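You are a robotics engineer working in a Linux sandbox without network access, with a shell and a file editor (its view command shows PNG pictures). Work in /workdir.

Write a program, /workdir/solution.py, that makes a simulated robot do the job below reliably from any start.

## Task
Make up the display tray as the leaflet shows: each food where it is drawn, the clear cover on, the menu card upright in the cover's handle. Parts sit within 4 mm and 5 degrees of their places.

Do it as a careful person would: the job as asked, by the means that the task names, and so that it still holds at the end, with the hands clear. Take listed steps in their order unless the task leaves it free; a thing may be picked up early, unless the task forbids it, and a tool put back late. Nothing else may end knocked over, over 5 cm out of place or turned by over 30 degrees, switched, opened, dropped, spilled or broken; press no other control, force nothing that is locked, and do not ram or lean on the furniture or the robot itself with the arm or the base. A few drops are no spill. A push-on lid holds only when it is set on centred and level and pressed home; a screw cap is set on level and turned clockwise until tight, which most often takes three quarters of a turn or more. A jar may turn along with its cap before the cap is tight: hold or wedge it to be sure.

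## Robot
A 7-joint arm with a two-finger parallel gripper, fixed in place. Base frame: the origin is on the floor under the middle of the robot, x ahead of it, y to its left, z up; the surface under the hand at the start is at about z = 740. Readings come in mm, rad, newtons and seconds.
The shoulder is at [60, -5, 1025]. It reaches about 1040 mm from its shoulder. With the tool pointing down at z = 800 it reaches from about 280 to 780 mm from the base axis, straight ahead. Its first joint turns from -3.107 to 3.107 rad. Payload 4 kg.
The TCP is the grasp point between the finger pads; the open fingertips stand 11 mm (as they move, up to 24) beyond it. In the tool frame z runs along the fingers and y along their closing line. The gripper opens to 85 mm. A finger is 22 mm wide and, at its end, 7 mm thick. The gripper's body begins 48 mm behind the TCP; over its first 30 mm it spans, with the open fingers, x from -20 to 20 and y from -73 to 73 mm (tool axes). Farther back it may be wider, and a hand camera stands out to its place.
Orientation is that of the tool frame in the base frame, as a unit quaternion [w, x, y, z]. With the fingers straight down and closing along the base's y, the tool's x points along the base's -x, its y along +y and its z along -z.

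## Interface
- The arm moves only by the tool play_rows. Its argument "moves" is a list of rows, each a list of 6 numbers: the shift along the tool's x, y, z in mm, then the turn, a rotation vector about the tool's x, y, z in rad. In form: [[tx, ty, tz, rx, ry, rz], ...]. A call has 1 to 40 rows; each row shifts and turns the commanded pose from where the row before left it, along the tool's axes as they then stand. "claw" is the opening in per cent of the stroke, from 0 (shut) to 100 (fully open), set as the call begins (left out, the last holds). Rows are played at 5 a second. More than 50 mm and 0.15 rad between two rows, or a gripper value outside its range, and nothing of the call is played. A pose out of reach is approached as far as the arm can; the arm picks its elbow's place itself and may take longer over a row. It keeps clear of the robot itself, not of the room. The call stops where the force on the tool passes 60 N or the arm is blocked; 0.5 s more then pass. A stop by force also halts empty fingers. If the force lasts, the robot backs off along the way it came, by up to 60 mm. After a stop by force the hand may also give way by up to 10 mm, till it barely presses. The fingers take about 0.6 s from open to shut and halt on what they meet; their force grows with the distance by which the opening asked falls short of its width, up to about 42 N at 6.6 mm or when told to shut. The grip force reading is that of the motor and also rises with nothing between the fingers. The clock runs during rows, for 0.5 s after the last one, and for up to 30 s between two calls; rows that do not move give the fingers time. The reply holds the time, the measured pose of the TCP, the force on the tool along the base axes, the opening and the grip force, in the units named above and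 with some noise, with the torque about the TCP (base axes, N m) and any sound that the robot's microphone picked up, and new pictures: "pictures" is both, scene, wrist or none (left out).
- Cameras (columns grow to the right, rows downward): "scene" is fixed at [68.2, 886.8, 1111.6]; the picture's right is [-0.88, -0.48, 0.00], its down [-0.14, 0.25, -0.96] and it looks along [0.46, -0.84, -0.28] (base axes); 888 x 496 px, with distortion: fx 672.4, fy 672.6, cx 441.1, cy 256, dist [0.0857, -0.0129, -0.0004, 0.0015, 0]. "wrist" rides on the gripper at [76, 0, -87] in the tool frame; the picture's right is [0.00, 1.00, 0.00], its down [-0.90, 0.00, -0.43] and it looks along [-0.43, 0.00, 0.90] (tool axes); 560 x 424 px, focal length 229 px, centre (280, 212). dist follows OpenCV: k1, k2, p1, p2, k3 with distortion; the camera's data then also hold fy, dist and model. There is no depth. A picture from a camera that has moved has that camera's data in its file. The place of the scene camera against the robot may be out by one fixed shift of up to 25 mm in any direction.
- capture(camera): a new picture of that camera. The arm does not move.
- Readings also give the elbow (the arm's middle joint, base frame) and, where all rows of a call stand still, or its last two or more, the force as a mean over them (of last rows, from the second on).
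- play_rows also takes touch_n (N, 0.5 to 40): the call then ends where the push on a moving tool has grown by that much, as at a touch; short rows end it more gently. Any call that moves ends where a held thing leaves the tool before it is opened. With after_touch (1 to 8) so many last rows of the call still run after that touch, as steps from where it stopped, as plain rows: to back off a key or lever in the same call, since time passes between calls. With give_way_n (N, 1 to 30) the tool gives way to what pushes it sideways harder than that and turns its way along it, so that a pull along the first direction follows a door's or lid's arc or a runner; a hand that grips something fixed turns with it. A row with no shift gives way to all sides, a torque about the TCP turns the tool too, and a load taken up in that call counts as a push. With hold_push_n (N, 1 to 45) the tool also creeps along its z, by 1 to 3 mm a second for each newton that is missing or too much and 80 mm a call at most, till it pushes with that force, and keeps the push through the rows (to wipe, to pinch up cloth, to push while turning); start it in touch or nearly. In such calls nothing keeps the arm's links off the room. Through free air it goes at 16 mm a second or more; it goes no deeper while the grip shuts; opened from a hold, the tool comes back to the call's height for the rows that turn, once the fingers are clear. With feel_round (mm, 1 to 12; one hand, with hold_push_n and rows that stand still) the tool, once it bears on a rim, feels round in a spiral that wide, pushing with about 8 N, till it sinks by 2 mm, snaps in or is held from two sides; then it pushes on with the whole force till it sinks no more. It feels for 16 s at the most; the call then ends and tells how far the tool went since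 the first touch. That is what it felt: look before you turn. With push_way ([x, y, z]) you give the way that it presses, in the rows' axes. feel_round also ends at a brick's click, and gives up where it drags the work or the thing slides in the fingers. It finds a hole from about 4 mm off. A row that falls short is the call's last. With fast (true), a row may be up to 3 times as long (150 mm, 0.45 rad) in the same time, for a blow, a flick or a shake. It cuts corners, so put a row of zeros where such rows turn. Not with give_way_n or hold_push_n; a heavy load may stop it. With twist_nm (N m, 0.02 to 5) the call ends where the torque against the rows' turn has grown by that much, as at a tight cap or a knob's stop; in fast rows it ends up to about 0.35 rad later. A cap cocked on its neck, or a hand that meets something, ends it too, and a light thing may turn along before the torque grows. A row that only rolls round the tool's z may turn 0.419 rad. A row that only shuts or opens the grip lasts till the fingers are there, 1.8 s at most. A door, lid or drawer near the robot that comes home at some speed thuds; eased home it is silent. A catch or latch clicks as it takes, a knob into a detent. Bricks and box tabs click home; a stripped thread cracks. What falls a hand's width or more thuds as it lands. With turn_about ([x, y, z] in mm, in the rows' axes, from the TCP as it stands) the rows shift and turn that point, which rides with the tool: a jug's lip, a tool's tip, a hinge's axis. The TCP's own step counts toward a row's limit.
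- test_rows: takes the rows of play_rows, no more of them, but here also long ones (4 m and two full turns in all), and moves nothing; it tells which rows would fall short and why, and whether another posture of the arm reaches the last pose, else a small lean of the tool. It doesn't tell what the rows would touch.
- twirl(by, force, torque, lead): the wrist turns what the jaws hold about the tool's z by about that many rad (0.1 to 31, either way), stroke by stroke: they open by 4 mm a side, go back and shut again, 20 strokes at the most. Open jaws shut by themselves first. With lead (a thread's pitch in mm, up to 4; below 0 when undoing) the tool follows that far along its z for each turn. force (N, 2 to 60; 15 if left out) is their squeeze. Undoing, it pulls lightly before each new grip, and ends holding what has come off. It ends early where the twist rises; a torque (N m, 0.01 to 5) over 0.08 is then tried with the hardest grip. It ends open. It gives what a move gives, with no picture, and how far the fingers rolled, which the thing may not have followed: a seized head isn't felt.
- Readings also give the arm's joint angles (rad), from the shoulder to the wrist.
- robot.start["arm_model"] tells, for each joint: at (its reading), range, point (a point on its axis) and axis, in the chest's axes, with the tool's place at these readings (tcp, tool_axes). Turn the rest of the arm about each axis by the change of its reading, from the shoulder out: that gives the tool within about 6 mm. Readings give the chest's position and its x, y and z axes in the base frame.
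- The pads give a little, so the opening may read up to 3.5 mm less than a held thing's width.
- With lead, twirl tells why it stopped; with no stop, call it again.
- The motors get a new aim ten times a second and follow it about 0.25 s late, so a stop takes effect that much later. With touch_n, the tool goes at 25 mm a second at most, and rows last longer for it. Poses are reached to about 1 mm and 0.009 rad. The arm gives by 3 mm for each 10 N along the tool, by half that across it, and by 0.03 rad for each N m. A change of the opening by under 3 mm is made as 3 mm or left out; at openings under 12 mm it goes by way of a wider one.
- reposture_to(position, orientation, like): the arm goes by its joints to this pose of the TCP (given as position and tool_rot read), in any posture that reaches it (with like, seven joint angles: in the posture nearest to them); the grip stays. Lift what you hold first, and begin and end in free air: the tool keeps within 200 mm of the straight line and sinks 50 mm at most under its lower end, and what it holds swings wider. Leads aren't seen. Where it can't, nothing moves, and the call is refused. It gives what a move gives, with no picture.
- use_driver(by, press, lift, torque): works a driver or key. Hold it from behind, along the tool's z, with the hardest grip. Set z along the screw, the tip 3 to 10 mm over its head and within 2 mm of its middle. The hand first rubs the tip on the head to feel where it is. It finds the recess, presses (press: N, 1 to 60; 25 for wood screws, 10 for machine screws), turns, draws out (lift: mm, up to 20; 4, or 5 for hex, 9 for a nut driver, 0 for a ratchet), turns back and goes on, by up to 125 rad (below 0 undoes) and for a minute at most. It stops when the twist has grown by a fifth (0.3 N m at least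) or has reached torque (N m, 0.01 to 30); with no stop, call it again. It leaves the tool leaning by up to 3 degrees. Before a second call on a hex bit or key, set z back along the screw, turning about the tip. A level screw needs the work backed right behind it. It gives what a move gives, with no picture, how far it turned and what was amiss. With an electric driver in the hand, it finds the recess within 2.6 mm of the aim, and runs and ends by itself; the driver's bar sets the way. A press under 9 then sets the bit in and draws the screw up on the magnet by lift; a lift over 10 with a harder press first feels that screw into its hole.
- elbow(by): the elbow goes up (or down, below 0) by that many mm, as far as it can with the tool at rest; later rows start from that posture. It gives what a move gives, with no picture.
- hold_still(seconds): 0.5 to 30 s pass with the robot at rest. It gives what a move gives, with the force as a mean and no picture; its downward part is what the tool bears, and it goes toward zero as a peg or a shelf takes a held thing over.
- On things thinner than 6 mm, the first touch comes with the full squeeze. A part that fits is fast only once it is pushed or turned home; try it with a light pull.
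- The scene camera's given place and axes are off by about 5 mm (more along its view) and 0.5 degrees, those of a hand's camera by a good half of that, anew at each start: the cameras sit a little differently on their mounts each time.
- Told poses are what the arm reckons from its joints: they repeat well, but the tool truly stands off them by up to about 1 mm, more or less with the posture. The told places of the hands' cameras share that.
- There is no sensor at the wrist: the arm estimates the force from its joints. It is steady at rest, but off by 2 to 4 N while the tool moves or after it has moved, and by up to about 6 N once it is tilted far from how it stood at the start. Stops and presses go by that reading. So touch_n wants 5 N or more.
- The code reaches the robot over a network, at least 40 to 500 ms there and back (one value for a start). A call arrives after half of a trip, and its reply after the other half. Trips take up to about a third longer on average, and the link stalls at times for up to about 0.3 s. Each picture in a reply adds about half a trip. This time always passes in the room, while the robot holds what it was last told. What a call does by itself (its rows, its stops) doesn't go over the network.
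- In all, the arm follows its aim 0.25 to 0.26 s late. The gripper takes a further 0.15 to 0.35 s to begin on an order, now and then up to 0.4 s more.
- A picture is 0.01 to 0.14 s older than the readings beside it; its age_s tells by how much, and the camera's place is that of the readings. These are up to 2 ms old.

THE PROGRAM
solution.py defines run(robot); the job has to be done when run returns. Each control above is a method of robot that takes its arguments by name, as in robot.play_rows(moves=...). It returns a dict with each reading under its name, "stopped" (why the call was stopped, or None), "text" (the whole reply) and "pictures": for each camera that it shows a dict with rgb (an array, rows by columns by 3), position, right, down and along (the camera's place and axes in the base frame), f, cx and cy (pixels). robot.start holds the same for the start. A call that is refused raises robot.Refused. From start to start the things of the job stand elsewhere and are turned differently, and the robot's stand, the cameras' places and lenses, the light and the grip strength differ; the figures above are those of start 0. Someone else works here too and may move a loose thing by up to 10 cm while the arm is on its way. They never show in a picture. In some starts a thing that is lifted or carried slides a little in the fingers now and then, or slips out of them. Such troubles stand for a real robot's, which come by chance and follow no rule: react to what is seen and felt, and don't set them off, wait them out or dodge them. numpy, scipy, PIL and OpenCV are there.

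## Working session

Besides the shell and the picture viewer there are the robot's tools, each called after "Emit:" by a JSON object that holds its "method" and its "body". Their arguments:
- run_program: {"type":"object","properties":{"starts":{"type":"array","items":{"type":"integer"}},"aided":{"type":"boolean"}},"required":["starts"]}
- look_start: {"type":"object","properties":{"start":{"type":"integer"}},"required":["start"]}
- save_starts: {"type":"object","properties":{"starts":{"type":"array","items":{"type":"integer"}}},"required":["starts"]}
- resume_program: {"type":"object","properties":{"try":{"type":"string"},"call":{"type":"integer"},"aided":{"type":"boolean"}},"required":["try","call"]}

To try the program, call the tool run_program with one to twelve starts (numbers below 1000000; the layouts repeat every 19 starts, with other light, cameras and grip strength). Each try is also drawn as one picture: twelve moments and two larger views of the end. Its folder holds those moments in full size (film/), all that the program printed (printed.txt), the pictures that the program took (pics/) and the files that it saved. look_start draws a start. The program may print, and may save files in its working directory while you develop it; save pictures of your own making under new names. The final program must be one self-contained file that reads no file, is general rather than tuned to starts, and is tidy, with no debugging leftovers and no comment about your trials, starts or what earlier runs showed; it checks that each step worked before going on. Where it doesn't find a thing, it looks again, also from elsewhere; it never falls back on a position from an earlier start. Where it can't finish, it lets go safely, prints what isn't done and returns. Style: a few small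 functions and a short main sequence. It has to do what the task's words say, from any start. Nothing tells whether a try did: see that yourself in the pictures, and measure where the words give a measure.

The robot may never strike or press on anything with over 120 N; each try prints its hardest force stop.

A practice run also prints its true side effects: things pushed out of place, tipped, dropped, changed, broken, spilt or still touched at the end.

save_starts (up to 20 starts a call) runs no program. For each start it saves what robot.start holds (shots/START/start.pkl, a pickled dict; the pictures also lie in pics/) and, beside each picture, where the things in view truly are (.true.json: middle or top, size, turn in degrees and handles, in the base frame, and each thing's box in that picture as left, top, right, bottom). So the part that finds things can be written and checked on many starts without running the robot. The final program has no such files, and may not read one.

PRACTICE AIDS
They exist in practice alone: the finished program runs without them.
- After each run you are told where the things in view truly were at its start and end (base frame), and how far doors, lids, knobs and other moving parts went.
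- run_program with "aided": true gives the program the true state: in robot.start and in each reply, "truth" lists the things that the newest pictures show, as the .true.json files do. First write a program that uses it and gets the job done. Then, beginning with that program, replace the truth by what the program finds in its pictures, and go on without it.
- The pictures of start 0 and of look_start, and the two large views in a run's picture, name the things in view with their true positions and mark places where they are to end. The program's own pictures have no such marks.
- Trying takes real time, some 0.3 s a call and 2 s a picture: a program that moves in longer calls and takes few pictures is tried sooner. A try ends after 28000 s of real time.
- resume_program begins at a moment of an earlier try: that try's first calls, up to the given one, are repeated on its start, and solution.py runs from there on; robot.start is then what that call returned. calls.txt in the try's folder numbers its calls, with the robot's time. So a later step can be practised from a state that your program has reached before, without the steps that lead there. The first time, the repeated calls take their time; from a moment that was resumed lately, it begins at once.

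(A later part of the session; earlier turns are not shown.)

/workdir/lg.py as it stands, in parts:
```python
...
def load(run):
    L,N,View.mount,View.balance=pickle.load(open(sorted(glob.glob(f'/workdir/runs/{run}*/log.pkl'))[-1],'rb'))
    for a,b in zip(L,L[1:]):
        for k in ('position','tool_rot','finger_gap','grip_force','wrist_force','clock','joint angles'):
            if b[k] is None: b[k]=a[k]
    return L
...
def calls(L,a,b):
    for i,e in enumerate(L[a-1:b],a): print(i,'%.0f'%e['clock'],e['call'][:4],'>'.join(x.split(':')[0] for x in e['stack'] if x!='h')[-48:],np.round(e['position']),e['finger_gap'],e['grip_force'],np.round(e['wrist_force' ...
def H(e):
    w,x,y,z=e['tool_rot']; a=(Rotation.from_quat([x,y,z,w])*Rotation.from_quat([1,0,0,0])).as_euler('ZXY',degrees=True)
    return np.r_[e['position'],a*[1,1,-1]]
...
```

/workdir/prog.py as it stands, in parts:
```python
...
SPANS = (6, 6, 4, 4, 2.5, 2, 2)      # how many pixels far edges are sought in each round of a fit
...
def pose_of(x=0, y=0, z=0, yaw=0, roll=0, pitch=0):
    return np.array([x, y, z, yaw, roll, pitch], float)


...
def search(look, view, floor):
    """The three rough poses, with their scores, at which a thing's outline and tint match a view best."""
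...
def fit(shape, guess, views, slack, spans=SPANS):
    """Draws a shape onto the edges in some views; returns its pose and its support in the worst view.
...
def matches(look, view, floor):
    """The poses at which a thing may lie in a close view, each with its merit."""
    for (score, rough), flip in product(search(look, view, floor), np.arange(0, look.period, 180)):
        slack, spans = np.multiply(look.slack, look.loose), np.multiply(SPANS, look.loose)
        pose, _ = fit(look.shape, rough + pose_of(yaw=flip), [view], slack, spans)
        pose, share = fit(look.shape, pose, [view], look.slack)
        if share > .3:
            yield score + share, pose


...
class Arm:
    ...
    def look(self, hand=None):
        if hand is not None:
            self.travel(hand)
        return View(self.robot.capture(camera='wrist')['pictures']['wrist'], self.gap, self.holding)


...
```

```bash
cd /workdir && sed -n 800,1200p prog.py; cat spy.py; cat ex5.py; cat ex8.py
```

```text
                                            for near in [guess] + self.sightings(name, views) if apart(near, guess) < 200)
                if doubt > -1.55:
                    break
                if apart(middle_of(corners), guess) < 40:
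                    return corners, up * np.sign(up[2])
                guess = middle_of(corners)
        raise Unfinished(f'the {name} is not to be seen')

    def is_upturned(self, name):
        """Whether a food that lies flat looks more like its underside. Only the uneven ones tell."""
        if name not in ('fritter', 'chicken'):
            return False
        look, pose = LOOKS[name], self.poses[name]
        view, top = self.look_over(name, pose), points_of(look.shape)[:, 2].max()
        upturned = look._replace(shape=[(rings[::-1, ::-1] * [1, -1, -1] + [0, 0, top], cue) for rings, cue in look.shape])
        upper, under = (max((merit for merit, at in matches(side, view, pose[2]) if apart(at, pose) < 20), default=0)
                        for side in (look, upturned))
        return under > max(upper - .08, 1.15)

    def foods_have_shifted(self):
        """Whether the last view of the cover shows the foods under it away from their places."""
        places = {name: within(self.poses['tray'], place) for name, place in FOODS.items()}
        return np.median([apart(fit(look.shape, place, [self.views['cover']], look.slack)[0], place)
                          for name, place in places.items() for look in [LOOKS[kind(name)]]]) > 5

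    def obstacles(self, name):
        """Points on the other things that have been found."""
        shapes = {other: LOOKS[kind(other)].shape + (WELLS if other == 'tray' else []) for other in self.poses}
        return np.concatenate([placed(points_of(shape), self.poses[other]) for other, shape in shapes.items()
                               if other != name and 'card' not in other])

    def free_place(self):
        """The middle of a wide stretch of bare table in easy reach."""
        self.survey(390)
        grid = np.dstack([SHOULDER[:2] + 5 * (np.indices((340, 340)).T - 170), np.full((340, 340), TABLE)])
        bare = [view.shows(pixels) & (np.linalg.norm(hue(view.sample(pixels)) - GREEN, axis=2) < .12)
                for view in self.overview for pixels in [view.project(grid)]]
        room = 5 * cv2.distanceTransform(np.uint8(np.any(bare, 0)), cv2.DIST_L2, 5)
        remote = np.maximum(np.abs(np.linalg.norm(grid[..., :2] - SHOULDER[:2], axis=2) - 470) - 110, 0)
        return grid.reshape(-1, 3)[(room - remote / 2).argmax()]


# ---------------------------------------------------------------- the steps

def misfit(name, seen, place):
    """How far a thing is off its place, as a share of the 4 mm and 5 degrees allowed."""
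    off = seen - place
    return max(np.linalg.norm(off[:3]) / 4, abs(wrap(off[3], LOOKS[kind(name)].period)) / 5)


def pick_up(arm, scene, name, take):
    """Closes the hand on a thing, unless it has moved or something is in the way."""
    hold, cramped = HOLDS[kind(name)], scene.in_tray(name)
    opening = hold.width + hold.play + (3.5 if cramped else 11.5)
    arm.travel(raised(hand_on(scene.poses[name], take), 60), opening)
    if not cramped and not scene.confirm(name, [arm.look()], .22):
        return False
    hand = hand_on(scene.poses[name], take)
    arm.travel(raised(hand, 45))
    if arm.lower(hand, 5, 10) < 4:
        if opening > hold.width + 7:
            arm.grip(hold.width + 3.5)
        arm.grip(hold.squeeze)
        arm.holding = arm.pinching and arm.gap < hold.width + 5
        if arm.holding:
            return True
        arm.grip(opening)
    arm.travel(raised(arm.hand, 60))
    return False


def pinch(arm, hand, width):
    """Feels for the ground on both sides of a thing, then closes step by step till it is lightly held."""
    opening = min(width + 9, STROKE)
    arm.travel(raised(hand, 75), opening)
    if arm.lower(raised(hand, 9), 5, 7) < 2:
        arm.feel_down(17, 3)
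    arm.go(raised(arm.hand, fingertips(width) - fingertips(opening)))
    for gap in np.arange(opening - 4, max(width - 25, 5), -3.2):
        arm.grip(gap)
        if arm.squeeze > 12:
            for eased in (arm.gap + 2, arm.gap - 2):
                arm.grip(eased)
        if arm.squeeze > 2:
            arm.holding = True
            return True
    arm.travel(raised(arm.hand, 75))
    return False


@contextmanager
def watching(arm, scene, name):
    """Ends what is being done where the held thing slips, and notes where to look for it."""
    try:
        yield
    except Slipped:
        scene.poses[name] = pose_of(*arm.hand[:2], *scene.poses[name][2:4])
        arm.grip(min(arm.asked + 8, STROKE))
        arm.travel(arm.hand + pose_of(z=60))


def set_down(arm, hold, hand, insist=False):
    """Lowers the held thing and lets it go, unless something stops it well above its place."""
    press = 4 if hold.squeeze == 0 else -.5
    if arm.hand[2] < hand[2] + 17 or arm.lower(raised(hand, 17), 5, 8) < 2:
        arm.lower(raised(hand, -press), 2, 7)
    if arm.hand[2] > hand[2] + 11 and not insist:
        arm.travel(raised(arm.hand, 55))
        return False
    arm.grip(hold.width + hold.play)
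    arm.go(raised(arm.hand, 30), 10)
    arm.travel(raised(arm.hand, 30))
    return True


def carry(arm, scene, hold, base, hand):
    """Takes the held thing low over to the base, checks that this is still there, and sets it down.

    hand is the pose for letting go, in the base's frame. Where the thing meets a rim, it is tried a little aside.
    """
    arm.go(raised(arm.hand, 25), 8)
    arm.travel(raised(arm.hand, 50))
    for aside in ((0, 0), (0, 1.5), (0, -1.5), (2.5, 0), (-2.5, 0)):
        arm.travel(raised(within(scene.poses[base], hand), 70))
        view = arm.look()
        there = scene.confirm(base, [view], .35) if base == 'cover' else agreement(LOOKS[base].shape, scene.poses[base], view, 5) > .55
        if not (there or scene.spot(base, scene.poses[base], arm.hand[3])):
            break
        aim = within(scene.poses[base], hand + pose_of(*aside))
        arm.travel(raised(aim, 55))
        if set_down(arm, hold, aim):
            return True
    return False


def deliver(arm, scene, name, base, place, give):
    """Brings the held thing to a place on the base and tells whether it was let go there. If not, it is put back."""
    hold, origin = HOLDS[kind(name)], arm.hand
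    with watching(arm, scene, name):
        if carry(arm, scene, hold, base, within(place, give)):
            scene.poses[name] = within(scene.poses[base], FOODS.get(name, place))
            return True
        arm.travel(raised(origin, 75))
        set_down(arm, hold, origin, insist=True)
    scene.find(base)
    return False


def move(arm, scene, name, base, place):
    """Picks a thing up, delivers it and tells whether that worked."""
    take, give = plan_grip(HOLDS[kind(name)], LOOKS[kind(name)].period, scene.poses[name], within(scene.poses[base], place))
    return pick_up(arm, scene, name, take) and deliver(arm, scene, name, base, place, give)


def drag(arm, source, target, depth, force):
    """Lays the fingertips lightly on a point of a thing's top and draws it along; tells whether they met it."""
    touches = [hand_at(pose_of(0, 0, 0, yaw, 0, pitch), (-6 if pitch else 0, 0, 24.5))
               for yaw, pitch in product(range(0, 360, 90), range(0, 25, 3))]
    touch = min(touches, key=lambda touch: effort(within(source, touch)))
    arm.travel(raised(within(source, touch), 60), 8)
    met = arm.lower(raised(within(source, touch), 5), 5, 6) < 2 and arm.feel_down(depth, force)
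    if met:
        arm.go(np.r_[within(target, touch)[:2], arm.hand[2], within(target, touch)[3:]], 2)
    arm.go(raised(arm.hand, 60), 15)
    return met


def lay_out(arm, scene, name, corners, grasp):
    """Takes a thing as it lies, and lays it on the bare table as flat as the hand can turn it."""
    spare, (take, width, _, laid) = scene.free_place(), grasp
    if not pinch(arm, take, width):
        return False
    hand_corners = list(product((-20, 20), (-73, 73), [-48])) + list(product((-11, 11), (-7 - width / 2, 7 + width / 2), [fingertips(width)]))
    lowest = (np.vstack([(corners - arm.hand[:3]) @ tool_axes(arm.hand), hand_corners]) @ laid[2]).min()
    gives = [hand_with(spare - [0, 0, lowest - 1], turn(yaw) @ laid) for yaw in range(0, 360, 15)]
    give = min(gives, key=lambda hand: effort(hand) + abs(stretch(hand) - 420) / 30)
    with watching(arm, scene, name):
        arm.go(raised(arm.hand, 50), 8)
        arm.travel(arm.hand + pose_of(z=60))
        arm.travel(give + pose_of(z=130))
        arm.travel(give + pose_of(z=60))
        arm.lower(give, 4, 7)
        arm.grip(min(width + 20, STROKE))
        arm.go(hand_at(arm.hand + pose_of(z=10), (0, 0, 50)), 10)
        arm.travel(arm.hand + pose_of(z=80))
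        scene.poses[name] = pose_of(*spare)
        return True
    return False


def salvage(arm, scene, name):
    """Finds a food that may have tumbled, and sees to it that it lies flat where it can be taken as usual."""
    half, in_the_open = middle_of(points_of(LOOKS[kind(name)].shape))[2], False
    for attempt in range(TRIES):
        corners, up = scene.find_tumbled(name)
        x, y, z = middle_of(corners)
        pose = scene.poses[name] = pose_of(x, y, np.clip(z - half, TABLE, TABLE + 4))
        wells = [placed(middle_of(rings[0]), scene.poses['tray']) for rings, _ in WELLS]
        well, place = min(wells, key=lambda well: apart(well, pose)), within(scene.poses['tray'], FOODS[name])
        hemmed_in = scene.in_tray(name) and apart(pose, place) > 22 and apart(pose, well) > 8
        flat = up[2] > .9 and z - half < TABLE + 9 and not hemmed_in
        upturned = flat and scene.is_upturned(name)
        if flat and not upturned and scene.spot(name, pose):
            return
        grasp = salvage_grip(corners, -up if upturned and in_the_open else up, scene.obstacles(name), 2 * attempt)
        if scene.in_tray(name) and apart(pose, well) > 6 and grasp.room < (-5 if attempt % 2 else 2):
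            top = pose_of(x, y, corners[:, 2].max())
            drag(arm, top, top + pose_of(*(well - top[:3])[:2] * min(1.3, 25 / apart(well, top))), 22, 2.6)
        else:
            in_the_open = lay_out(arm, scene, name, corners, grasp)
    raise Unfinished(f'the {name} does not come to lie flat')


def slide(arm, scene, name, place, force):
    """Slides a thing the last bit of the way to its place on the tray."""
    look, source = LOOKS[kind(name)], scene.poses[name] * [1, 1, 1, 1, 0, 0]
    target = turned_like(within(scene.poses['tray'], place), source, look.period)
    top = pose_of(*max((rings[-1].mean(0) for rings, _ in look.shape), key=lambda point: point[2]))
    if drag(arm, within(source, top), within(target, top), 11, force):
        scene.poses[name] = target


def place_food(arm, scene, name, leeway):
    """Brings a food to its place and corrects it till it is well within what is allowed."""
    place, sound = FOODS[name], True
    for attempt in range(TRIES):
        if not (sound and scene.sees(name)):
            salvage(arm, scene, name)
        seen, sound = scene.on_tray(name), True
        if name == 'corn' and attempt > 2:
            seen[3] = place[3]       # it is round: only its kernels tell its turn
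        off = misfit(name, seen, place)
        if off < min(leeway + .06 * attempt, .95):
            return
        if off < 6:
            slide(arm, scene, name, place, 2.6)
        else:
            sound = move(arm, scene, name, 'tray', place + LANDINGS.get(name, 0))
    raise Unfinished(f'the {name} does not come to its place')


def place_cover(arm, scene):
    """Sets the cover on the tray, again and again till it is all the way down, and centres it."""
    for attempt in range(TRIES):
        seen = relative(scene.poses['tray'], scene.find('cover') if attempt else scene.poses['cover'])
        off, level = misfit('cover', seen, COVER_ON_TRAY), np.abs(seen[4:]).max() < 1.3
        if level and off < .35 + .08 * attempt:
            return
        if level and off < 1.5:
            slide(arm, scene, 'cover', COVER_ON_TRAY, 4)
        else:
            move(arm, scene, 'cover', 'tray', COVER_ON_TRAY)
    raise Unfinished('the cover does not sit on the tray')


def raise_card(arm, scene):
    """Lays the fallen card out in the open, takes it there with a slanted hand and turns it up into its slot."""
    hold, corners = HOLDS['flat card'], placed(corners_of(LOOKS['flat card'].shape), scene.poses['flat card'])
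    grasp = salvage_grip(corners, [0, 0, 1], scene.obstacles('flat card'), 3)
    if lay_out(arm, scene, 'flat card', corners, grasp) and scene.sees('flat card'):
        corner = (11, 0, fingertips(hold.width))
        take = hand_at(pose_of(0, 10.5, 0, hold.yaw, 0, SLANT), corner)
        gives = [hand_at(pose_of(0, side, 42, 90 * side, 0, SLANT + 90), corner) for side in (1, -1)]
        give = min(gives, key=lambda give: stretch(within(scene.poses['cover'], give)))
        if pinch(arm, within(scene.poses['flat card'], take), hold.width):
            deliver(arm, scene, 'flat card', 'cover', CARD_IN_COVER, give)


def straighten_card(arm, scene):
    """Pinches the card upright and into the middle of its slot till it stays so; tells whether it is there."""
    hold = HOLDS['card']
    for attempt in range(TRIES):
        seen = scene.find_card_on_cover()
        if seen is None:
            return False
        x, _, z, _, lean, _ = seen - CARD_IN_COVER
        if np.hypot(x, z) < 1.7 + .2 * attempt and abs(lean) < 3 + .2 * attempt:
            return True
        source, target = (within(scene.poses['cover'], CARD_IN_COVER + pose_of(along, -.13 * lean)) for along in (x, 0))
        grip = plan_grip(hold, 180, source, target)[0]
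        arm.travel(raised(within(source, grip), 45), hold.width + hold.play)
        if arm.lower(within(source, grip), 5, 10) < 4:
            arm.grip(hold.squeeze)
            arm.go(within(target, grip), 2)
            arm.grip(hold.width + hold.play)
        arm.travel(raised(arm.hand, 60))
    raise Unfinished('the card does not stand upright')


def place_card(arm, scene):
    """Takes the card by its faces from its stand to the slot in the cover's handle, or from where it has fallen."""
    for attempt in range(TRIES):
        if attempt and scene.find_flat_card():
            raise_card(arm, scene)
        else:
            scene.find('card')
            move(arm, scene, 'card', 'cover', CARD_IN_COVER)
        if straighten_card(arm, scene):
            return
    raise Unfinished('the card is not in the handle')


def fill_and_cover(arm, scene):
    """Places the foods, checks them all again and covers them. If that has shaken them, it begins anew."""
    for _ in range(3):
        for leeway, name in product((.45, .75), FOODS):
            place_food(arm, scene, name, leeway)
        parked = relative(scene.find('tray'), scene.find('cover'))
        place_cover(arm, scene)
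        if not scene.foods_have_shifted():
            return
        if not any(scene.sees('cover') and move(arm, scene, 'cover', 'tray', parked) for _ in range(3)):
            break
    raise Unfinished('the foods have shifted under the cover')


def withdraw(arm):
    """Lets down whatever is still held, and lifts the hand clear."""
    if arm.holding:
        arm.holding = False
        arm.lower(raised(arm.hand, TABLE - arm.hand[2]), 3, 7)
        arm.grip(min(arm.gap + 15, STROKE))
    arm.go(leaned(arm.hand + pose_of(z=max(0, 1000 - arm.hand[2]))))


def run(robot):
    arm = Arm(robot)
    scene = Scene(arm)
    try:
        scene.calibrate()
        fill_and_cover(arm, scene)
        place_card(arm, scene)
        print('The tray is made up.')
    except (Unfinished, robot.Refused) as trouble:
        print(f'Not done: {trouble}.')
    withdraw(arm)
# development wrapper: runs prog.py, logs every call, prints beliefs beside the truth (when aided)
import sys; sys.path.insert(0,'/workdir')
import pickle, numpy as np, prog
from prog import *
N={'display tray':'tray','rice block':'rice','vegetable fritter':'fritter','fried chicken piece':'chicken','tempeh finger':'tempeh','corn round':'corn','watermelon block':'melon','clear tray cover':'cover','menu card':'card','card stand':'stand','portion pan':'pan','leaflet':'leaflet'}
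LOG=[]; NOTES=[]; TR=[]; SC=[]
def f(x,d=0): return '('+' '.join(('%.*f'%(d,t)).replace('-0.0','0').replace('-0 ','0 ') for t in x)+')'
def say(*a,show=True):
    t='%d '%len(LOG)+' '.join(map(str,a)); NOTES.append(t)
    if show: print(t)
def truth(n,near):
    T=[p for m,p in TR if m==kind(n).split()[-1]]
    return min(T,key=lambda p:apart(p,near)) if T else None
class Spy:
    def __init__(s,r): s.r=r; s.start=r.start; s.Refused=r.Refused
    def __getattr__(s,k):
        def call(**kw):
            assert len(LOG)<1300,'too many calls'
            r=getattr(s.r,k)(**kw); fr=sys._getframe(1); st=[]
            while fr and fr.f_code.co_name!='run': st.append(fr.f_code.co_name+(':'+fr.f_locals['name'] if isinstance(fr.f_locals.get('name'),str) else '')); fr=fr.f_back
            e=dict(call=k,stack=st[::-1],kw={a:b for a,b in kw.items() if a!='moves'},**{a:r.get(a) for a in('clock','position','tool_rot','finger_gap','grip_force','wrist_force','stopped','joint angles')})
            e['poses']={k:v.copy() for k,v in SC[0].poses.items()} if SC else {}; e['from']=SC[0].arm.hand.copy() if SC else None
            if r.get('pictures'):
                e['pic']=r['pictures']['wrist']
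                if r.get('truth'): TR[:]=e['truth']=[(N[t['name']],np.array([*t['centre'][:2],t['foot_top_z'][0],t['yaw']-(90 if t['name'] in('display tray','clear tray cover') else 0),t['tilt'],0.])) for t in r['truth']]
            LOG.append(e); odd=[a for a in r if 'reach' in a or 'sound' in a]
            if (r['stopped'] or odd) and 'pinch' not in st and not('changed by as much' in (r['stopped'] or '') and 'set_down' in st): say('!',st[-1],[x for x in st[2:5] if x!='h'],(r['stopped'] or '')[15:60],[(a[:12],str(r[a])[:40]) for a in odd],f(r['position']),r['finger_gap'])
            return r
        return call
def wrapfn(o,k,after):
    g=getattr(o,k)
    def h(*a,**kw):
        r=g(*a,**kw); after(r,*a,**kw); return r
    setattr(o,k,h)
def on_tray(r,sc,n):
    place=FOODS.get(n,COVER_ON_TRAY); per=LOOKS[kind(n)].period
    if apart(r,place)>25: return
    e=r-place; e[3]=wrap(e[3],per); t,T=truth(n,sc.poses[n]),truth('tray',sc.poses['tray']); x=''
    if t is not None and T is not None:
        T=T*[1,1,1,1,0,0]; d=relative(T,t)-place; d[3]=wrap(d[3],per); x='true '+f(d[[0,1,3,4]],1)
    say(n,f(e[[0,1,3]] if n in FOODS else e,1),x,show=(misfit(n,r,place)>.7 or bool(x) and max(np.hypot(*(d-e)[:2]),abs(wrap(d[3]-e[3],per))/1.25)>2) and not(n=='inner tempeh' and e[1]<-6) or n=='cover' and VERBOSE)
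def on_card(r,sc):
    t,T=truth('card',sc.poses['cover']),truth('cover',sc.poses['cover'])
    say('card',None if r is None else f((r-CARD_IN_COVER)[[0,1,2,4]],1),'true',None if t is None or T is None else f((relative(T*[1,1,1,1,0,0],t)-CARD_IN_COVER)[[0,1,2,4]],1))
def on_find(ok,sc,n,*a):
    if not ok: return
    r=sc.poses[n]; t=truth(n,r)
    if t is not None:
        e=relative(t*[1,1,1,1,0,0],r); e[3]=wrap(e[3],LOOKS[kind(n)].period if n!='tray' else 360); say('find',n,f(e[:4],1),'tilt %.0f'%t[4] if t[4]>2 else '',show='card' not in n and max(np.hypot(*e[:2])-1.5,abs(e[3]),t[4],abs(e[2]))>3)
VERBOSE=False
wrapfn(Scene,'__init__',lambda r,sc,arm:SC.append(sc))
wrapfn(Scene,'on_tray',on_tray); wrapfn(Scene,'find_card_on_cover',on_card); wrapfn(Scene,'spot',on_find)
wrapfn(Scene,'survey',lambda r,sc,rad:say('survey',rad,show=len(LOG)>20 and 'free_place' not in LOG[-1]['stack']))
wrapfn(Scene,'recognise',lambda r,sc,n,v,g:r is None and say('no',n,'at',f(g[:2]),show=n!='flat card'))
wrapfn(Scene,'confirm',lambda r,sc,n,v,l:r or say('unconfirmed',n,show=n!='tray'))
wrapfn(Scene,'calibrate',lambda r,sc:(say('mount',f(View.mount,1),show=False),on_find(1,sc,'tray')))
wrapfn(prog,'move',lambda r,a,sc,n,*x:r or say('move failed',n,a.gap))
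wrapfn(prog,'set_down',lambda r,a,h,hand,**k:r or say('blocked'))
wrapfn(prog,'plan_grip',lambda r,*a:say('plan',f(r[0][3:]),f(r[1][3:]),show=False))
def on_tumbled(r,sc,n):
    m=middle_of(r[0]); t=truth(n,m); say('tumbled',n,f(m),'tilt %.0f'%np.degrees(np.arccos(r[1][2])),'' if t is None else 'true '+f(np.r_[t[:2]-m[:2],t[4]]))
wrapfn(Scene,'find_tumbled',on_tumbled)
wrapfn(Scene,'is_upturned',lambda r,sc,n:r and say('upturned',n))
wrapfn(Scene,'foods_have_shifted',lambda r,sc:r and say('SHIFTED'))
wrapfn(prog,'salvage_grip',lambda r,*a:say('grip',f(r[0][3:]),'w%.0f'%r[1],'laid',f(hand_with([0,0,0],r[3])[4:]),'room %.0f'%r[2]))
wrapfn(prog,'pinch',lambda r,a,h,w:say('pinch',r,'dz %.1f'%(a.hand[2]-h[2]),a.gap,a.squeeze))
wrapfn(Scene,'free_place',lambda r,sc:say('spare',f(r[:2]),show=False))
wrapfn(prog,'drag',lambda r,a,s,t,d,*x:d>11 and say('nudge',r,f((t-s)[:2])))
wrapfn(Arm,'home',lambda r,a:'travel' in LOG[-1]['stack'] and say('home'))
def verdict(robot):
    sc=SC[0]; T=None
    seen={}
    for e in LOG[::-1]+[None]:
        if e is None: break
    R=robot.capture(camera='wrist').get('truth',[])+robot.capture(camera='scene').get('truth',[])
    A=[(N[t['name']],np.array([*t['centre'][:2],t['foot_top_z'][0],t['yaw']-(90 if t['name'] in('display tray','clear tray cover') else 0),t['tilt'],0.])) for t in R]
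    T=[p for m,p in A if m=='tray'][0]*[1,1,0,1,0,0]+[0,0,740,0,0,0]; out=[]; worst=0
    for n,place in dict(FOODS,cover=COVER_ON_TRAY,card=COVER_ON_TRAY+CARD_IN_COVER).items():
        c=[relative(T,p)-place for m,p in A if m==kind(n)]
        if not c: out.append(n+' ?'); continue
        if n not in sc.poses: continue
        d=min(c,key=lambda d:np.hypot(*d[:2])); a=abs(wrap(d[3],LOOKS[kind(n)].period)); r=np.linalg.norm(d[:3])
        out.append('%s %.1f/%.0f%s'%(n[:3],r,a,'/t%.0f'%d[4] if d[4]>1 else '')); worst=max(worst,r/4,a/5,d[4]/5)
    say('END %.2f:'%worst,', '.join(out))
def run(robot,main=prog.run):
    try: main(Spy(robot))
    finally:
        try: verdict(robot)
        except Exception as x: print('no verdict',repr(x))
        pickle.dump((LOG,NOTES,View.mount,View.balance),open('log.pkl','wb')); open('notes.txt','w').write('\n'.join(NOTES))
# spy plus emulated slips in transit
import sys; sys.path.insert(0,'/workdir')
import spy, prog
from prog import *
WHO=dict(foods=0,card=0,cover=1); done=set(); rng=None
go0=Arm.go
def go(arm,hand,step=45,**kw):
    global rng
    fr=sys._getframe(1); st={}
    while fr: st[fr.f_code.co_name]=fr.f_locals; fr=fr.f_back
    if arm.holding and 'carry' in st and 'deliver' in st and apart(hand,arm.hand)>100:
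        n=st['deliver']['name']; rng=rng or np.random.default_rng(int(abs(hand[0])*1000))
        if n not in done:
            done.add(n)
            if rng.uniform()<WHO.get(n,WHO['foods'] if n in FOODS else 0):
                way=waypoints(arm.hand,hand,45); k=int(np.clip(len(way)-2-rng.integers(0,{'cover':8,'card':3}.get(n,5)),1,len(way)-2))
                go0(arm,way[k]); go0(arm,way[k+1],gap=min(STROKE,arm.gap+20)); spy.say('DROP',n,spy.f(way[k][:2])); raise Slipped
    return go0(arm,hand,step,**kw)
Arm.go=go
run=spy.run
# cover and card only (no foods), with emulated drops
import sys; sys.path.insert(0,'/workdir')
import spy, prog, ex5
from prog import *
def main(robot):
    arm=Arm(robot); scene=Scene(arm)
    try:
        scene.calibrate(); scene.find('cover'); place_cover(arm,scene); 
        if ex5.WHO['card']: place_card(arm,scene)
        print('done')
    except (Unfinished, robot.Refused) as t: print('Not done',t)
    withdraw(arm)
def run(robot): spy.run(robot,main)
```

```bash
cd /workdir && cat solution.py && ls && ls runs | tail -15 && cat lg.py dr.py
```

```text
import sys; sys.path.insert(0,'/workdir')
from spy import run
Q.pkl
__pycache__
a.out
aided.py
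b.out
ba.py
cal0.npy
cases.pkl
chicken.pkl
counter
dd.py
dd2.py
dev.py
dr.py
drops.pkl
ds
eng.py
ev.py
ev2.py
ex1.py
ex2.py
ex3.py
ex4.py
ex5.py
ex6.py
ex7.py
ex8.py
ex9.py
exp.py
fit2.py
fitshape.py
fritter.pkl
judge.py
leafmatch.py
leafout.npz
learn.py
learn2.py
lg.py
lm2.py
mk.py
mont.py
off.py
pics
plan.py
prog.py
prog_a.py
prog_b.py
prog_c.py
prog_d.py
runs
shapes.pkl
shots
show.py
shp.py
solution.py
spy.py
sr.py
srch.py
start0
t.py
t0.py
t10.py
t11.py
t12.py
t13.py
t14.py
t15.py
t16.py
t17.py
t18.py
t19.py
t2.out
t2.py
t20.py
t21.py
t22.py
t23.py
t24.py
t25.py
t26.py
t27.py
t28.py
t29.py
t3.py
t30.py
t31.py
t32.py
t33.py
t34.py
t35.py
t36.py
t37.py
t38.py
t39.py
t4.py
t40.py
t41.py
t5.py
t6.py
t7.py
t8.py
t9.py
tmp.png
tri.py
tum.py
v
vis.py
wid.py
053_start15
053_start16
053_start7
054_start66
054_start67
054_start68
054_start69
054_start70
054_start71
054_start72
054_start73
054_start74
054_start75
054_start76
054_start77
from dd2 import *
import glob
def load(run):
    L,N,View.mount,View.balance=pickle.load(open(sorted(glob.glob(f'/workdir/runs/{run}*/log.pkl'))[-1],'rb'))
    for a,b in zip(L,L[1:]):
        for k in ('position','tool_rot','finger_gap','grip_force','wrist_force','clock','joint angles'):
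            if b[k] is None: b[k]=a[k]
    return L
def W(e): return View(e['pic'],e['finger_gap'],e['grip_force']>1.5)
def tru(e,n,near=None):
    T=[p*[1,1,1,1,0,0] for m,p in e.get('truth',[]) if m==n]
    if not T: return None
    return T[0] if near is None else min(T,key=lambda p:apart(p,near))
def calls(L,a,b):
    for i,e in enumerate(L[a-1:b],a): print(i,'%.0f'%e['clock'],e['call'][:4],'>'.join(x.split(':')[0] for x in e['stack'] if x!='h')[-48:],np.round(e['position']),e['finger_gap'],e['grip_force'],np.round(e['wrist_force']),(e['stopped'] or '')[15:50])
def H(e):
    w,x,y,z=e['tool_rot']; a=(Rotation.from_quat([x,y,z,w])*Rotation.from_quat([1,0,0,0])).as_euler('ZXY',degrees=True)
    return np.r_[e['position'],a*[1,1,-1]]
def nameof(e):
    for x in e['stack']:
        if ':' in x: return x.split(':')[1]
    return 'cover' if 'place_cover' in e['stack'] else 'card'
def has(e,k): return any(x.split(':')[0]==k for x in e['stack'])
from lg import *
def drops():
    D=[]
    for f in sorted(glob.glob('/workdir/runs/04[2-9]_*/drops.pkl')):
        for d in pickle.load(open(f,'rb')): d['run']=f.split('/')[-2]; D.append(d)
    return D
def views(d):
    View.mount,View.balance=d['mount'],d['bal']; return [View(e['pic'],85,False) for e in d['E']]
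def crop(v,c,box=(130,130),z=1.5):
    im=np.ascontiguousarray((v.rgb*View.balance)[...,::-1].clip(0,255).astype(np.uint8)); o=np.round(v.project(np.array(c))-np.array(box)/2)
    return cv2.resize(cv2.warpAffine(im,np.float32([[1,0,-o[0]],[0,1,-o[1]]]),box),None,fx=z,fy=z,interpolation=cv2.INTER_CUBIC),o
def sheet(ims,n,name='v/a.png'): cv2.imwrite(name,np.vstack([np.hstack((ims+[ims[0]*0]*n)[j:j+n]) for j in range(0,len(ims),n)]))
```

```bash
cd /workdir && diff prog.py prog_d.py && echo same; cat runs/054_start73/notes.txt | tail -40; cat runs/054_start66/notes.txt | tail -20
```

```text
same
178 plan (386 -0 0) (463 -0 0)
196 find corn (-1.0 1.6 0.0 1.0) 
196 corn (-1.3 0.8 -2.2) true (-1.0 1.0 -2.1 0.0)
198 find fritter (1.1 1.1 0.0 0.3) 
198 fritter (-0.2 1.4 0.3) true (-0.8 1.7 1.0 0.0)
200 find rice (1.2 0.8 0.0 -0.4) 
200 rice (-1.2 0.7 -0.3) true (-1.0 0.0 1.0 0.0)
202 find chicken (1.1 -1.2 0.0 1.6) 
202 chicken (1.4 1.2 -0.2) true (0.0 1.7 -1.0 0.0)
204 find inner tempeh (0.7 -1.0 0.0 1.1) 
204 inner tempeh (-0.8 -1.0 0.2) true (0 -1.0 0.0 0.0)
206 find outer tempeh (0.2 -0.5 0.0 1.6) 
206 outer tempeh (-0.3 0.1 1.7) true (0 1.0 1.0 0.0)
208 find melon (0.9 -1.3 0.0 0.3) 
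208 melon (-0.1 1.5 0.4) true (0 3.0 1.0 0.0)
210 find corn (-1.1 1.5 0.0 1.1) 
210 corn (-1.1 0.9 -2.0) true (-1.0 1.0 -2.1 0.0)
212 find tray (-0.3 1.0 0.0 0.9) 
214 find cover (-0.8 0.6 -0.5 0.8) 
214 plan (360 -0 0) (180 -0 0)
232 find cover (0.0 1.4 -0.1 0.1) 
248 find cover (-0.1 1.8 -0.2 0.2) 
250 find card (-1.2 1.5 0.0 0.4) 
250 plan (180 14 0) (0 0 0)
264 blocked
270 blocked
276 blocked
282 blocked
286 ! place_card ['lower', 'set_down'] 7: the held thing left the tool; the commande [] (676 38 919) 0.0
291 find cover (-0.2 1.7 0.0 0.6) 
291 move failed card 8.1
293 find cover (0.0 1.6 -0.2 0.5) 
297 card (-1.9 -1.3 0.5 -5.5) true (-1.0 2.0 0.0 5.0)
297 plan (180 -0 0) (180 -0 0)
305 find cover (0.0 1.8 -0.1 0.6) 
309 card (0.2 -0.2 0.4 4.3) true (1.0 -2.0 0.0 5.0)
309 plan (180 -0 0) (180 -0 0)
317 find cover (-0.1 1.6 0.0 0.6) 
321 card (0.3 -1.0 0.5 -0.7) true (1.0 0 0.0 0.0)
322 END 0.75: fri 1.9/1, ric 1.0/1, chi 1.7/1, inn 1.0/0, out 1.0/1, mel 3.0/1, cor 1.4/2, cov 1.0/1, car 2.0/1211 inner tempeh (-0.6 -1.2 -0.5) true (0.4 -1.5 0.0 0.0)
213 find outer tempeh (0.1 -0.3 0.0 0) 
213 outer tempeh (0.4 -0.3 0) true (0.8 -0.5 0.0 0.0)
215 find melon (-0.3 0.9 0.0 -0.3) 
215 melon (1.2 -1.1 -0.2) true (1.1 -0.6 0.0 0.0)
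217 find corn (0.0 0.6 0.0 -2.1) 
217 corn (0.6 -0.6 -2.0) true (0.1 -1.0 0.0 0.0)
219 find tray (0.7 -0.1 0.0 -0.1) 
221 find cover (-0.4 0.0 -0.6 -0.3) 
221 plan (180 0 0) (0 -0 0)
239 find cover (0.5 -0.4 0.4 -0.2) 
241 find card (0.1 1.4 0.0 -0.5) 
241 plan (0 -0 0) (0 -0 0)
259 no cover at (627 -116)
271 survey 480
273 no cover at (642 -126)
285 survey 390
287 find cover (0.0 1.0 1.2 -0.3) 
291 card (1.0 -0.1 0.2 0.7) true (1.0 0 0.0 1.0)
292 END 0.75: fri 1.4/0, ric 1.6/0, chi 1.2/1, inn 1.5/0, out 1.0/0, mel 1.3/0, cor 1.0/0, cov 2.0/0, car 3.0/0
```

```bash
cd /workdir && python - <<'E'
s=open('prog.py').read()
a='''    for (score, rough), flip in product(search(look, view, floor), np.arange(0, look.period, 180)):
        slack, spans = np.multiply(look.slack, look.loose), np.multiply(SPANS, look.loose)
        pose, _ = fit(look.shape, rough + pose_of(yaw=flip), [view], slack, spans)
'''
b='''    for (score, rough), flip, loose in product(search(look, view, floor), np.arange(0, look.period, 180), {1, look.loose}):
        slack, spans = np.multiply(look.slack, loose), np.multiply(SPANS, loose)
        pose, _ = fit(look.shape, rough + pose_of(yaw=flip), [view], slack, spans)
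'''
assert a in s
open('prog.py','w').write(s.replace(a,b))
E
cp prog.py solution.py
python - <<'E'
import sys; sys.path.insert(0,'/workdir')
from lg import *
L=load('054_start73'); calls(L,251,290)
for i in (249,252,258,260,266,272,278):
    e=L[i]
    if 'truth' in e: print(i+1,[(m,np.round(p,1).tolist()) for m,p in e['truth'] if m in('card','cover','stand')])
for i,e in enumerate(L[245:290],246):
    if 'truth' in e: print(i,np.round(H(e),1),[(m,np.round(p,1).tolist()) for m,p in e['truth'] if m in('card','cover')])
E
```

```text
251 512 play place_card>move>pick_up>travel>go>play [781. 298. 867.] 34.4 0.1 [-1.  0.  1.] 
252 512 capt place_card>move>pick_up>look [781. 298. 867.] 34.4 0.1 [-1.  0.  1.] 
253 513 play place_card>move>pick_up>travel>go>play [783. 299. 851.] 34.4 0.1 [-0.  0.  1.] 
254 516 play place_card>move>pick_up>lower>go>play [793. 306. 808.] 34.4 0.1 [-1.  0.  1.] 
255 523 play place_card>move>pick_up>grip>play [793. 306. 808.] 8.1 1.7 [-2. -0.  1.] 
256 525 play place_card>move>pick_up>grip>play [791. 304. 809.] 3.1 16.6 [-4. -1.  2.] 
257 527 play place_card>move>deliver>carry>go>play [788. 302. 831.] 3.1 16.4 [-1.  1. -2.] 
258 528 play place_card>move>deliver>carry>travel>go>play [778. 295. 880.] 2.8 16.1 [-1.  0.  1.] 
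259 532 play place_card>move>deliver>carry>travel>go>play [677.  37. 964.] 2.8 16.3 [0. 0. 1.] 
260 532 capt place_card>move>deliver>carry>look [677.  37. 964.] 2.8 16.3 [0. 0. 1.] 
261 533 play place_card>move>deliver>carry>travel>go>play [677.  36. 950.] 2.8 16.0 [-1.  1.  1.] 
262 535 play e_card>move>deliver>carry>set_down>lower>go>play [677.  36. 912.] 2.8 16.4 [-1.  1.  3.] 
263 537 play e_card>move>deliver>carry>set_down>lower>go>play [677.  36. 910.] 2.8 16.6 [-1.  1.  0.] 5: the force on the tool changed by
264 539 play _card>move>deliver>carry>set_down>travel>go>play [676.  36. 966.] 2.8 16.5 [-0.  0.  0.] 
265 540 play place_card>move>deliver>carry>travel>go>play [676.  36. 965.] 2.8 16.2 [-0. -0.  0.] 
266 540 capt place_card>move>deliver>carry>look [676.  36. 965.] 2.8 16.2 [-0. -0.  0.] 
267 541 play place_card>move>deliver>carry>travel>go>play [678.  36. 950.] 2.8 16.7 [-0.  1.  1.] 
268 544 play e_card>move>deliver>carry>set_down>lower>go>play [678.  36. 912.] 2.8 16.3 [0. 0. 1.] 
269 546 play e_card>move>deliver>carry>set_down>lower>go>play [678.  36. 909.] 3.1 15.6 [-2.  0.  2.] 6: the force on the tool changed by
270 547 play _card>move>deliver>carry>set_down>travel>go>play [678.  36. 964.] 2.8 16.3 [-0.  0.  1.] 
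271 548 play place_card>move>deliver>carry>travel>go>play [678.  36. 964.] 2.8 16.6 [-0.  0.  0.] 
272 548 capt place_card>move>deliver>carry>look [678.  36. 964.] 2.8 16.6 [-0.  0.  0.] 
273 549 play place_card>move>deliver>carry>travel>go>play [676.  36. 950.] 2.8 17.0 [-1.  0. -0.] 
274 551 play e_card>move>deliver>carry>set_down>lower>go>play [677.  36. 912.] 2.8 15.8 [-0.  1.  0.] 
275 553 play e_card>move>deliver>carry>set_down>lower>go>play [676.  35. 909.] 2.8 16.2 [-1.  1.  0.] 6: the force on the tool changed by
276 554 play _card>move>deliver>carry>set_down>travel>go>play [675.  35. 964.] 2.8 15.9 [-1.  1. -1.] 
277 555 play place_card>move>deliver>carry>travel>go>play [678.  36. 963.] 2.8 16.3 [ 0.  2. -0.] 
278 555 capt place_card>move>deliver>carry>look [678.  36. 963.] 2.8 16.3 [ 0.  2. -0.] 
279 556 play place_card>move>deliver>carry>travel>go>play [677.  34. 950.] 2.8 16.1 [-0. -1.  2.] 
280 558 play e_card>move>deliver>carry>set_down>lower>go>play [677.  34. 911.] 2.8 16.3 [0. 0. 0.] 
281 560 play e_card>move>deliver>carry>set_down>lower>go>play [678.  33. 908.] 2.8 15.5 [-0. -0.  1.] 5: the force on the tool changed by
282 562 play _card>move>deliver>carry>set_down>travel>go>play [677.  34. 962.] 2.8 16.2 [0. 1. 0.] 
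283 563 play place_card>move>deliver>carry>travel>go>play [677.  35. 964.] 2.8 16.3 [-1.  1. -0.] 
284 563 capt place_card>move>deliver>carry>look [677.  35. 964.] 2.8 16.3 [-1.  1. -0.] 
285 564 play place_card>move>deliver>carry>travel>go>play [676.  38. 948.] 2.8 16.6 [-1. -0.  0.] 
286 566 play e_card>move>deliver>carry>set_down>lower>go>play [676.  38. 919.] 0.0 17.2 [-0.  2.  2.] 7: the held thing left the tool; th
287 568 hold e_card>move>deliver>carry>set_down>lower>go>play [676.  38. 919.] 0.0 16.9 [-0.  1.  2.] 
288 571 play ce_card>move>deliver>__exit__>watching>grip>play [676.  38. 919.] 8.1 0.0 [-1.  2.  1.] 
289 572 play rd>move>deliver>__exit__>watching>travel>go>play [676.  38. 978.] 8.1 0.0 [0. 0. 0.] 
290 576 play ees><genexpr>>spot>look_over>look>travel>go>play [685.  36. 985.] 8.1 0.2 [-1.  0.  1.] 
250 [('cover', [676.0, 36.0, 777.0, -89.0, 0.0, 0.0]), ('card', [796.0, 305.0, 748.0, -58.0, 2.0, 0.0]), ('stand', [797.0, 306.0, 740.0, 32.0, 0.0, 0.0])]
248 [685.3  38.1 985.4   3.7   0.2   0.2] [('cover', [676.0, 36.0, 777.0, -89.0, 0.0, 0.0]), ('card', [796.0, 305.0, 748.0, -58.0, 2.0, 0.0])]
250 [755.9 230.6 889.9  67.6  -4.3   4.2] [('cover', [676.0, 36.0, 777.0, -89.0, 0.0, 0.0]), ('card', [796.0, 305.0, 748.0, -58.0, 2.0, 0.0])]
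252 [780.6 297.7 866.6 -57.6  14.2   0.1] [('cover', [676.0, 36.0, 777.0, -89.0, 0.0, 0.0]), ('card', [796.0, 305.0, 748.0, -58.0, 2.0, 0.0])]
260 [677.4  37.  964.2 -88.5   0.2   0. ] [('cover', [676.0, 36.0, 777.0, -89.0, 0.0, 0.0]), ('card', [678.0, 37.0, 887.0, -89.0, 5.0, 0.0])]
266 [676.5  35.8 965.2 -88.7  -0.    0.2] [('cover', [677.0, 36.0, 777.0, -89.0, 0.0, 0.0]), ('card', [677.0, 37.0, 891.0, -89.0, 2.0, 0.0])]
272 [677.7  36.  964.3 -88.7  -0.1   0.2] [('cover', [677.0, 36.0, 777.0, -89.0, 0.0, 0.0]), ('card', [677.0, 38.0, 890.0, -89.0, 1.0, 0.0])]
278 [677.7  36.  963.4 -88.8  -0.5   0.2] [('cover', [677.0, 36.0, 777.0, -89.0, 0.0, 0.0]), ('card', [677.0, 38.0, 891.0, -89.0, 0.0, 0.0])]
284 [676.6  35.1 964.1 -88.2  -0.1  -0.2] [('cover', [676.0, 36.0, 777.0, -89.0, 0.0, 0.0]), ('card', [677.0, 37.0, 888.0, -88.0, 0.0, 0.0])]
```

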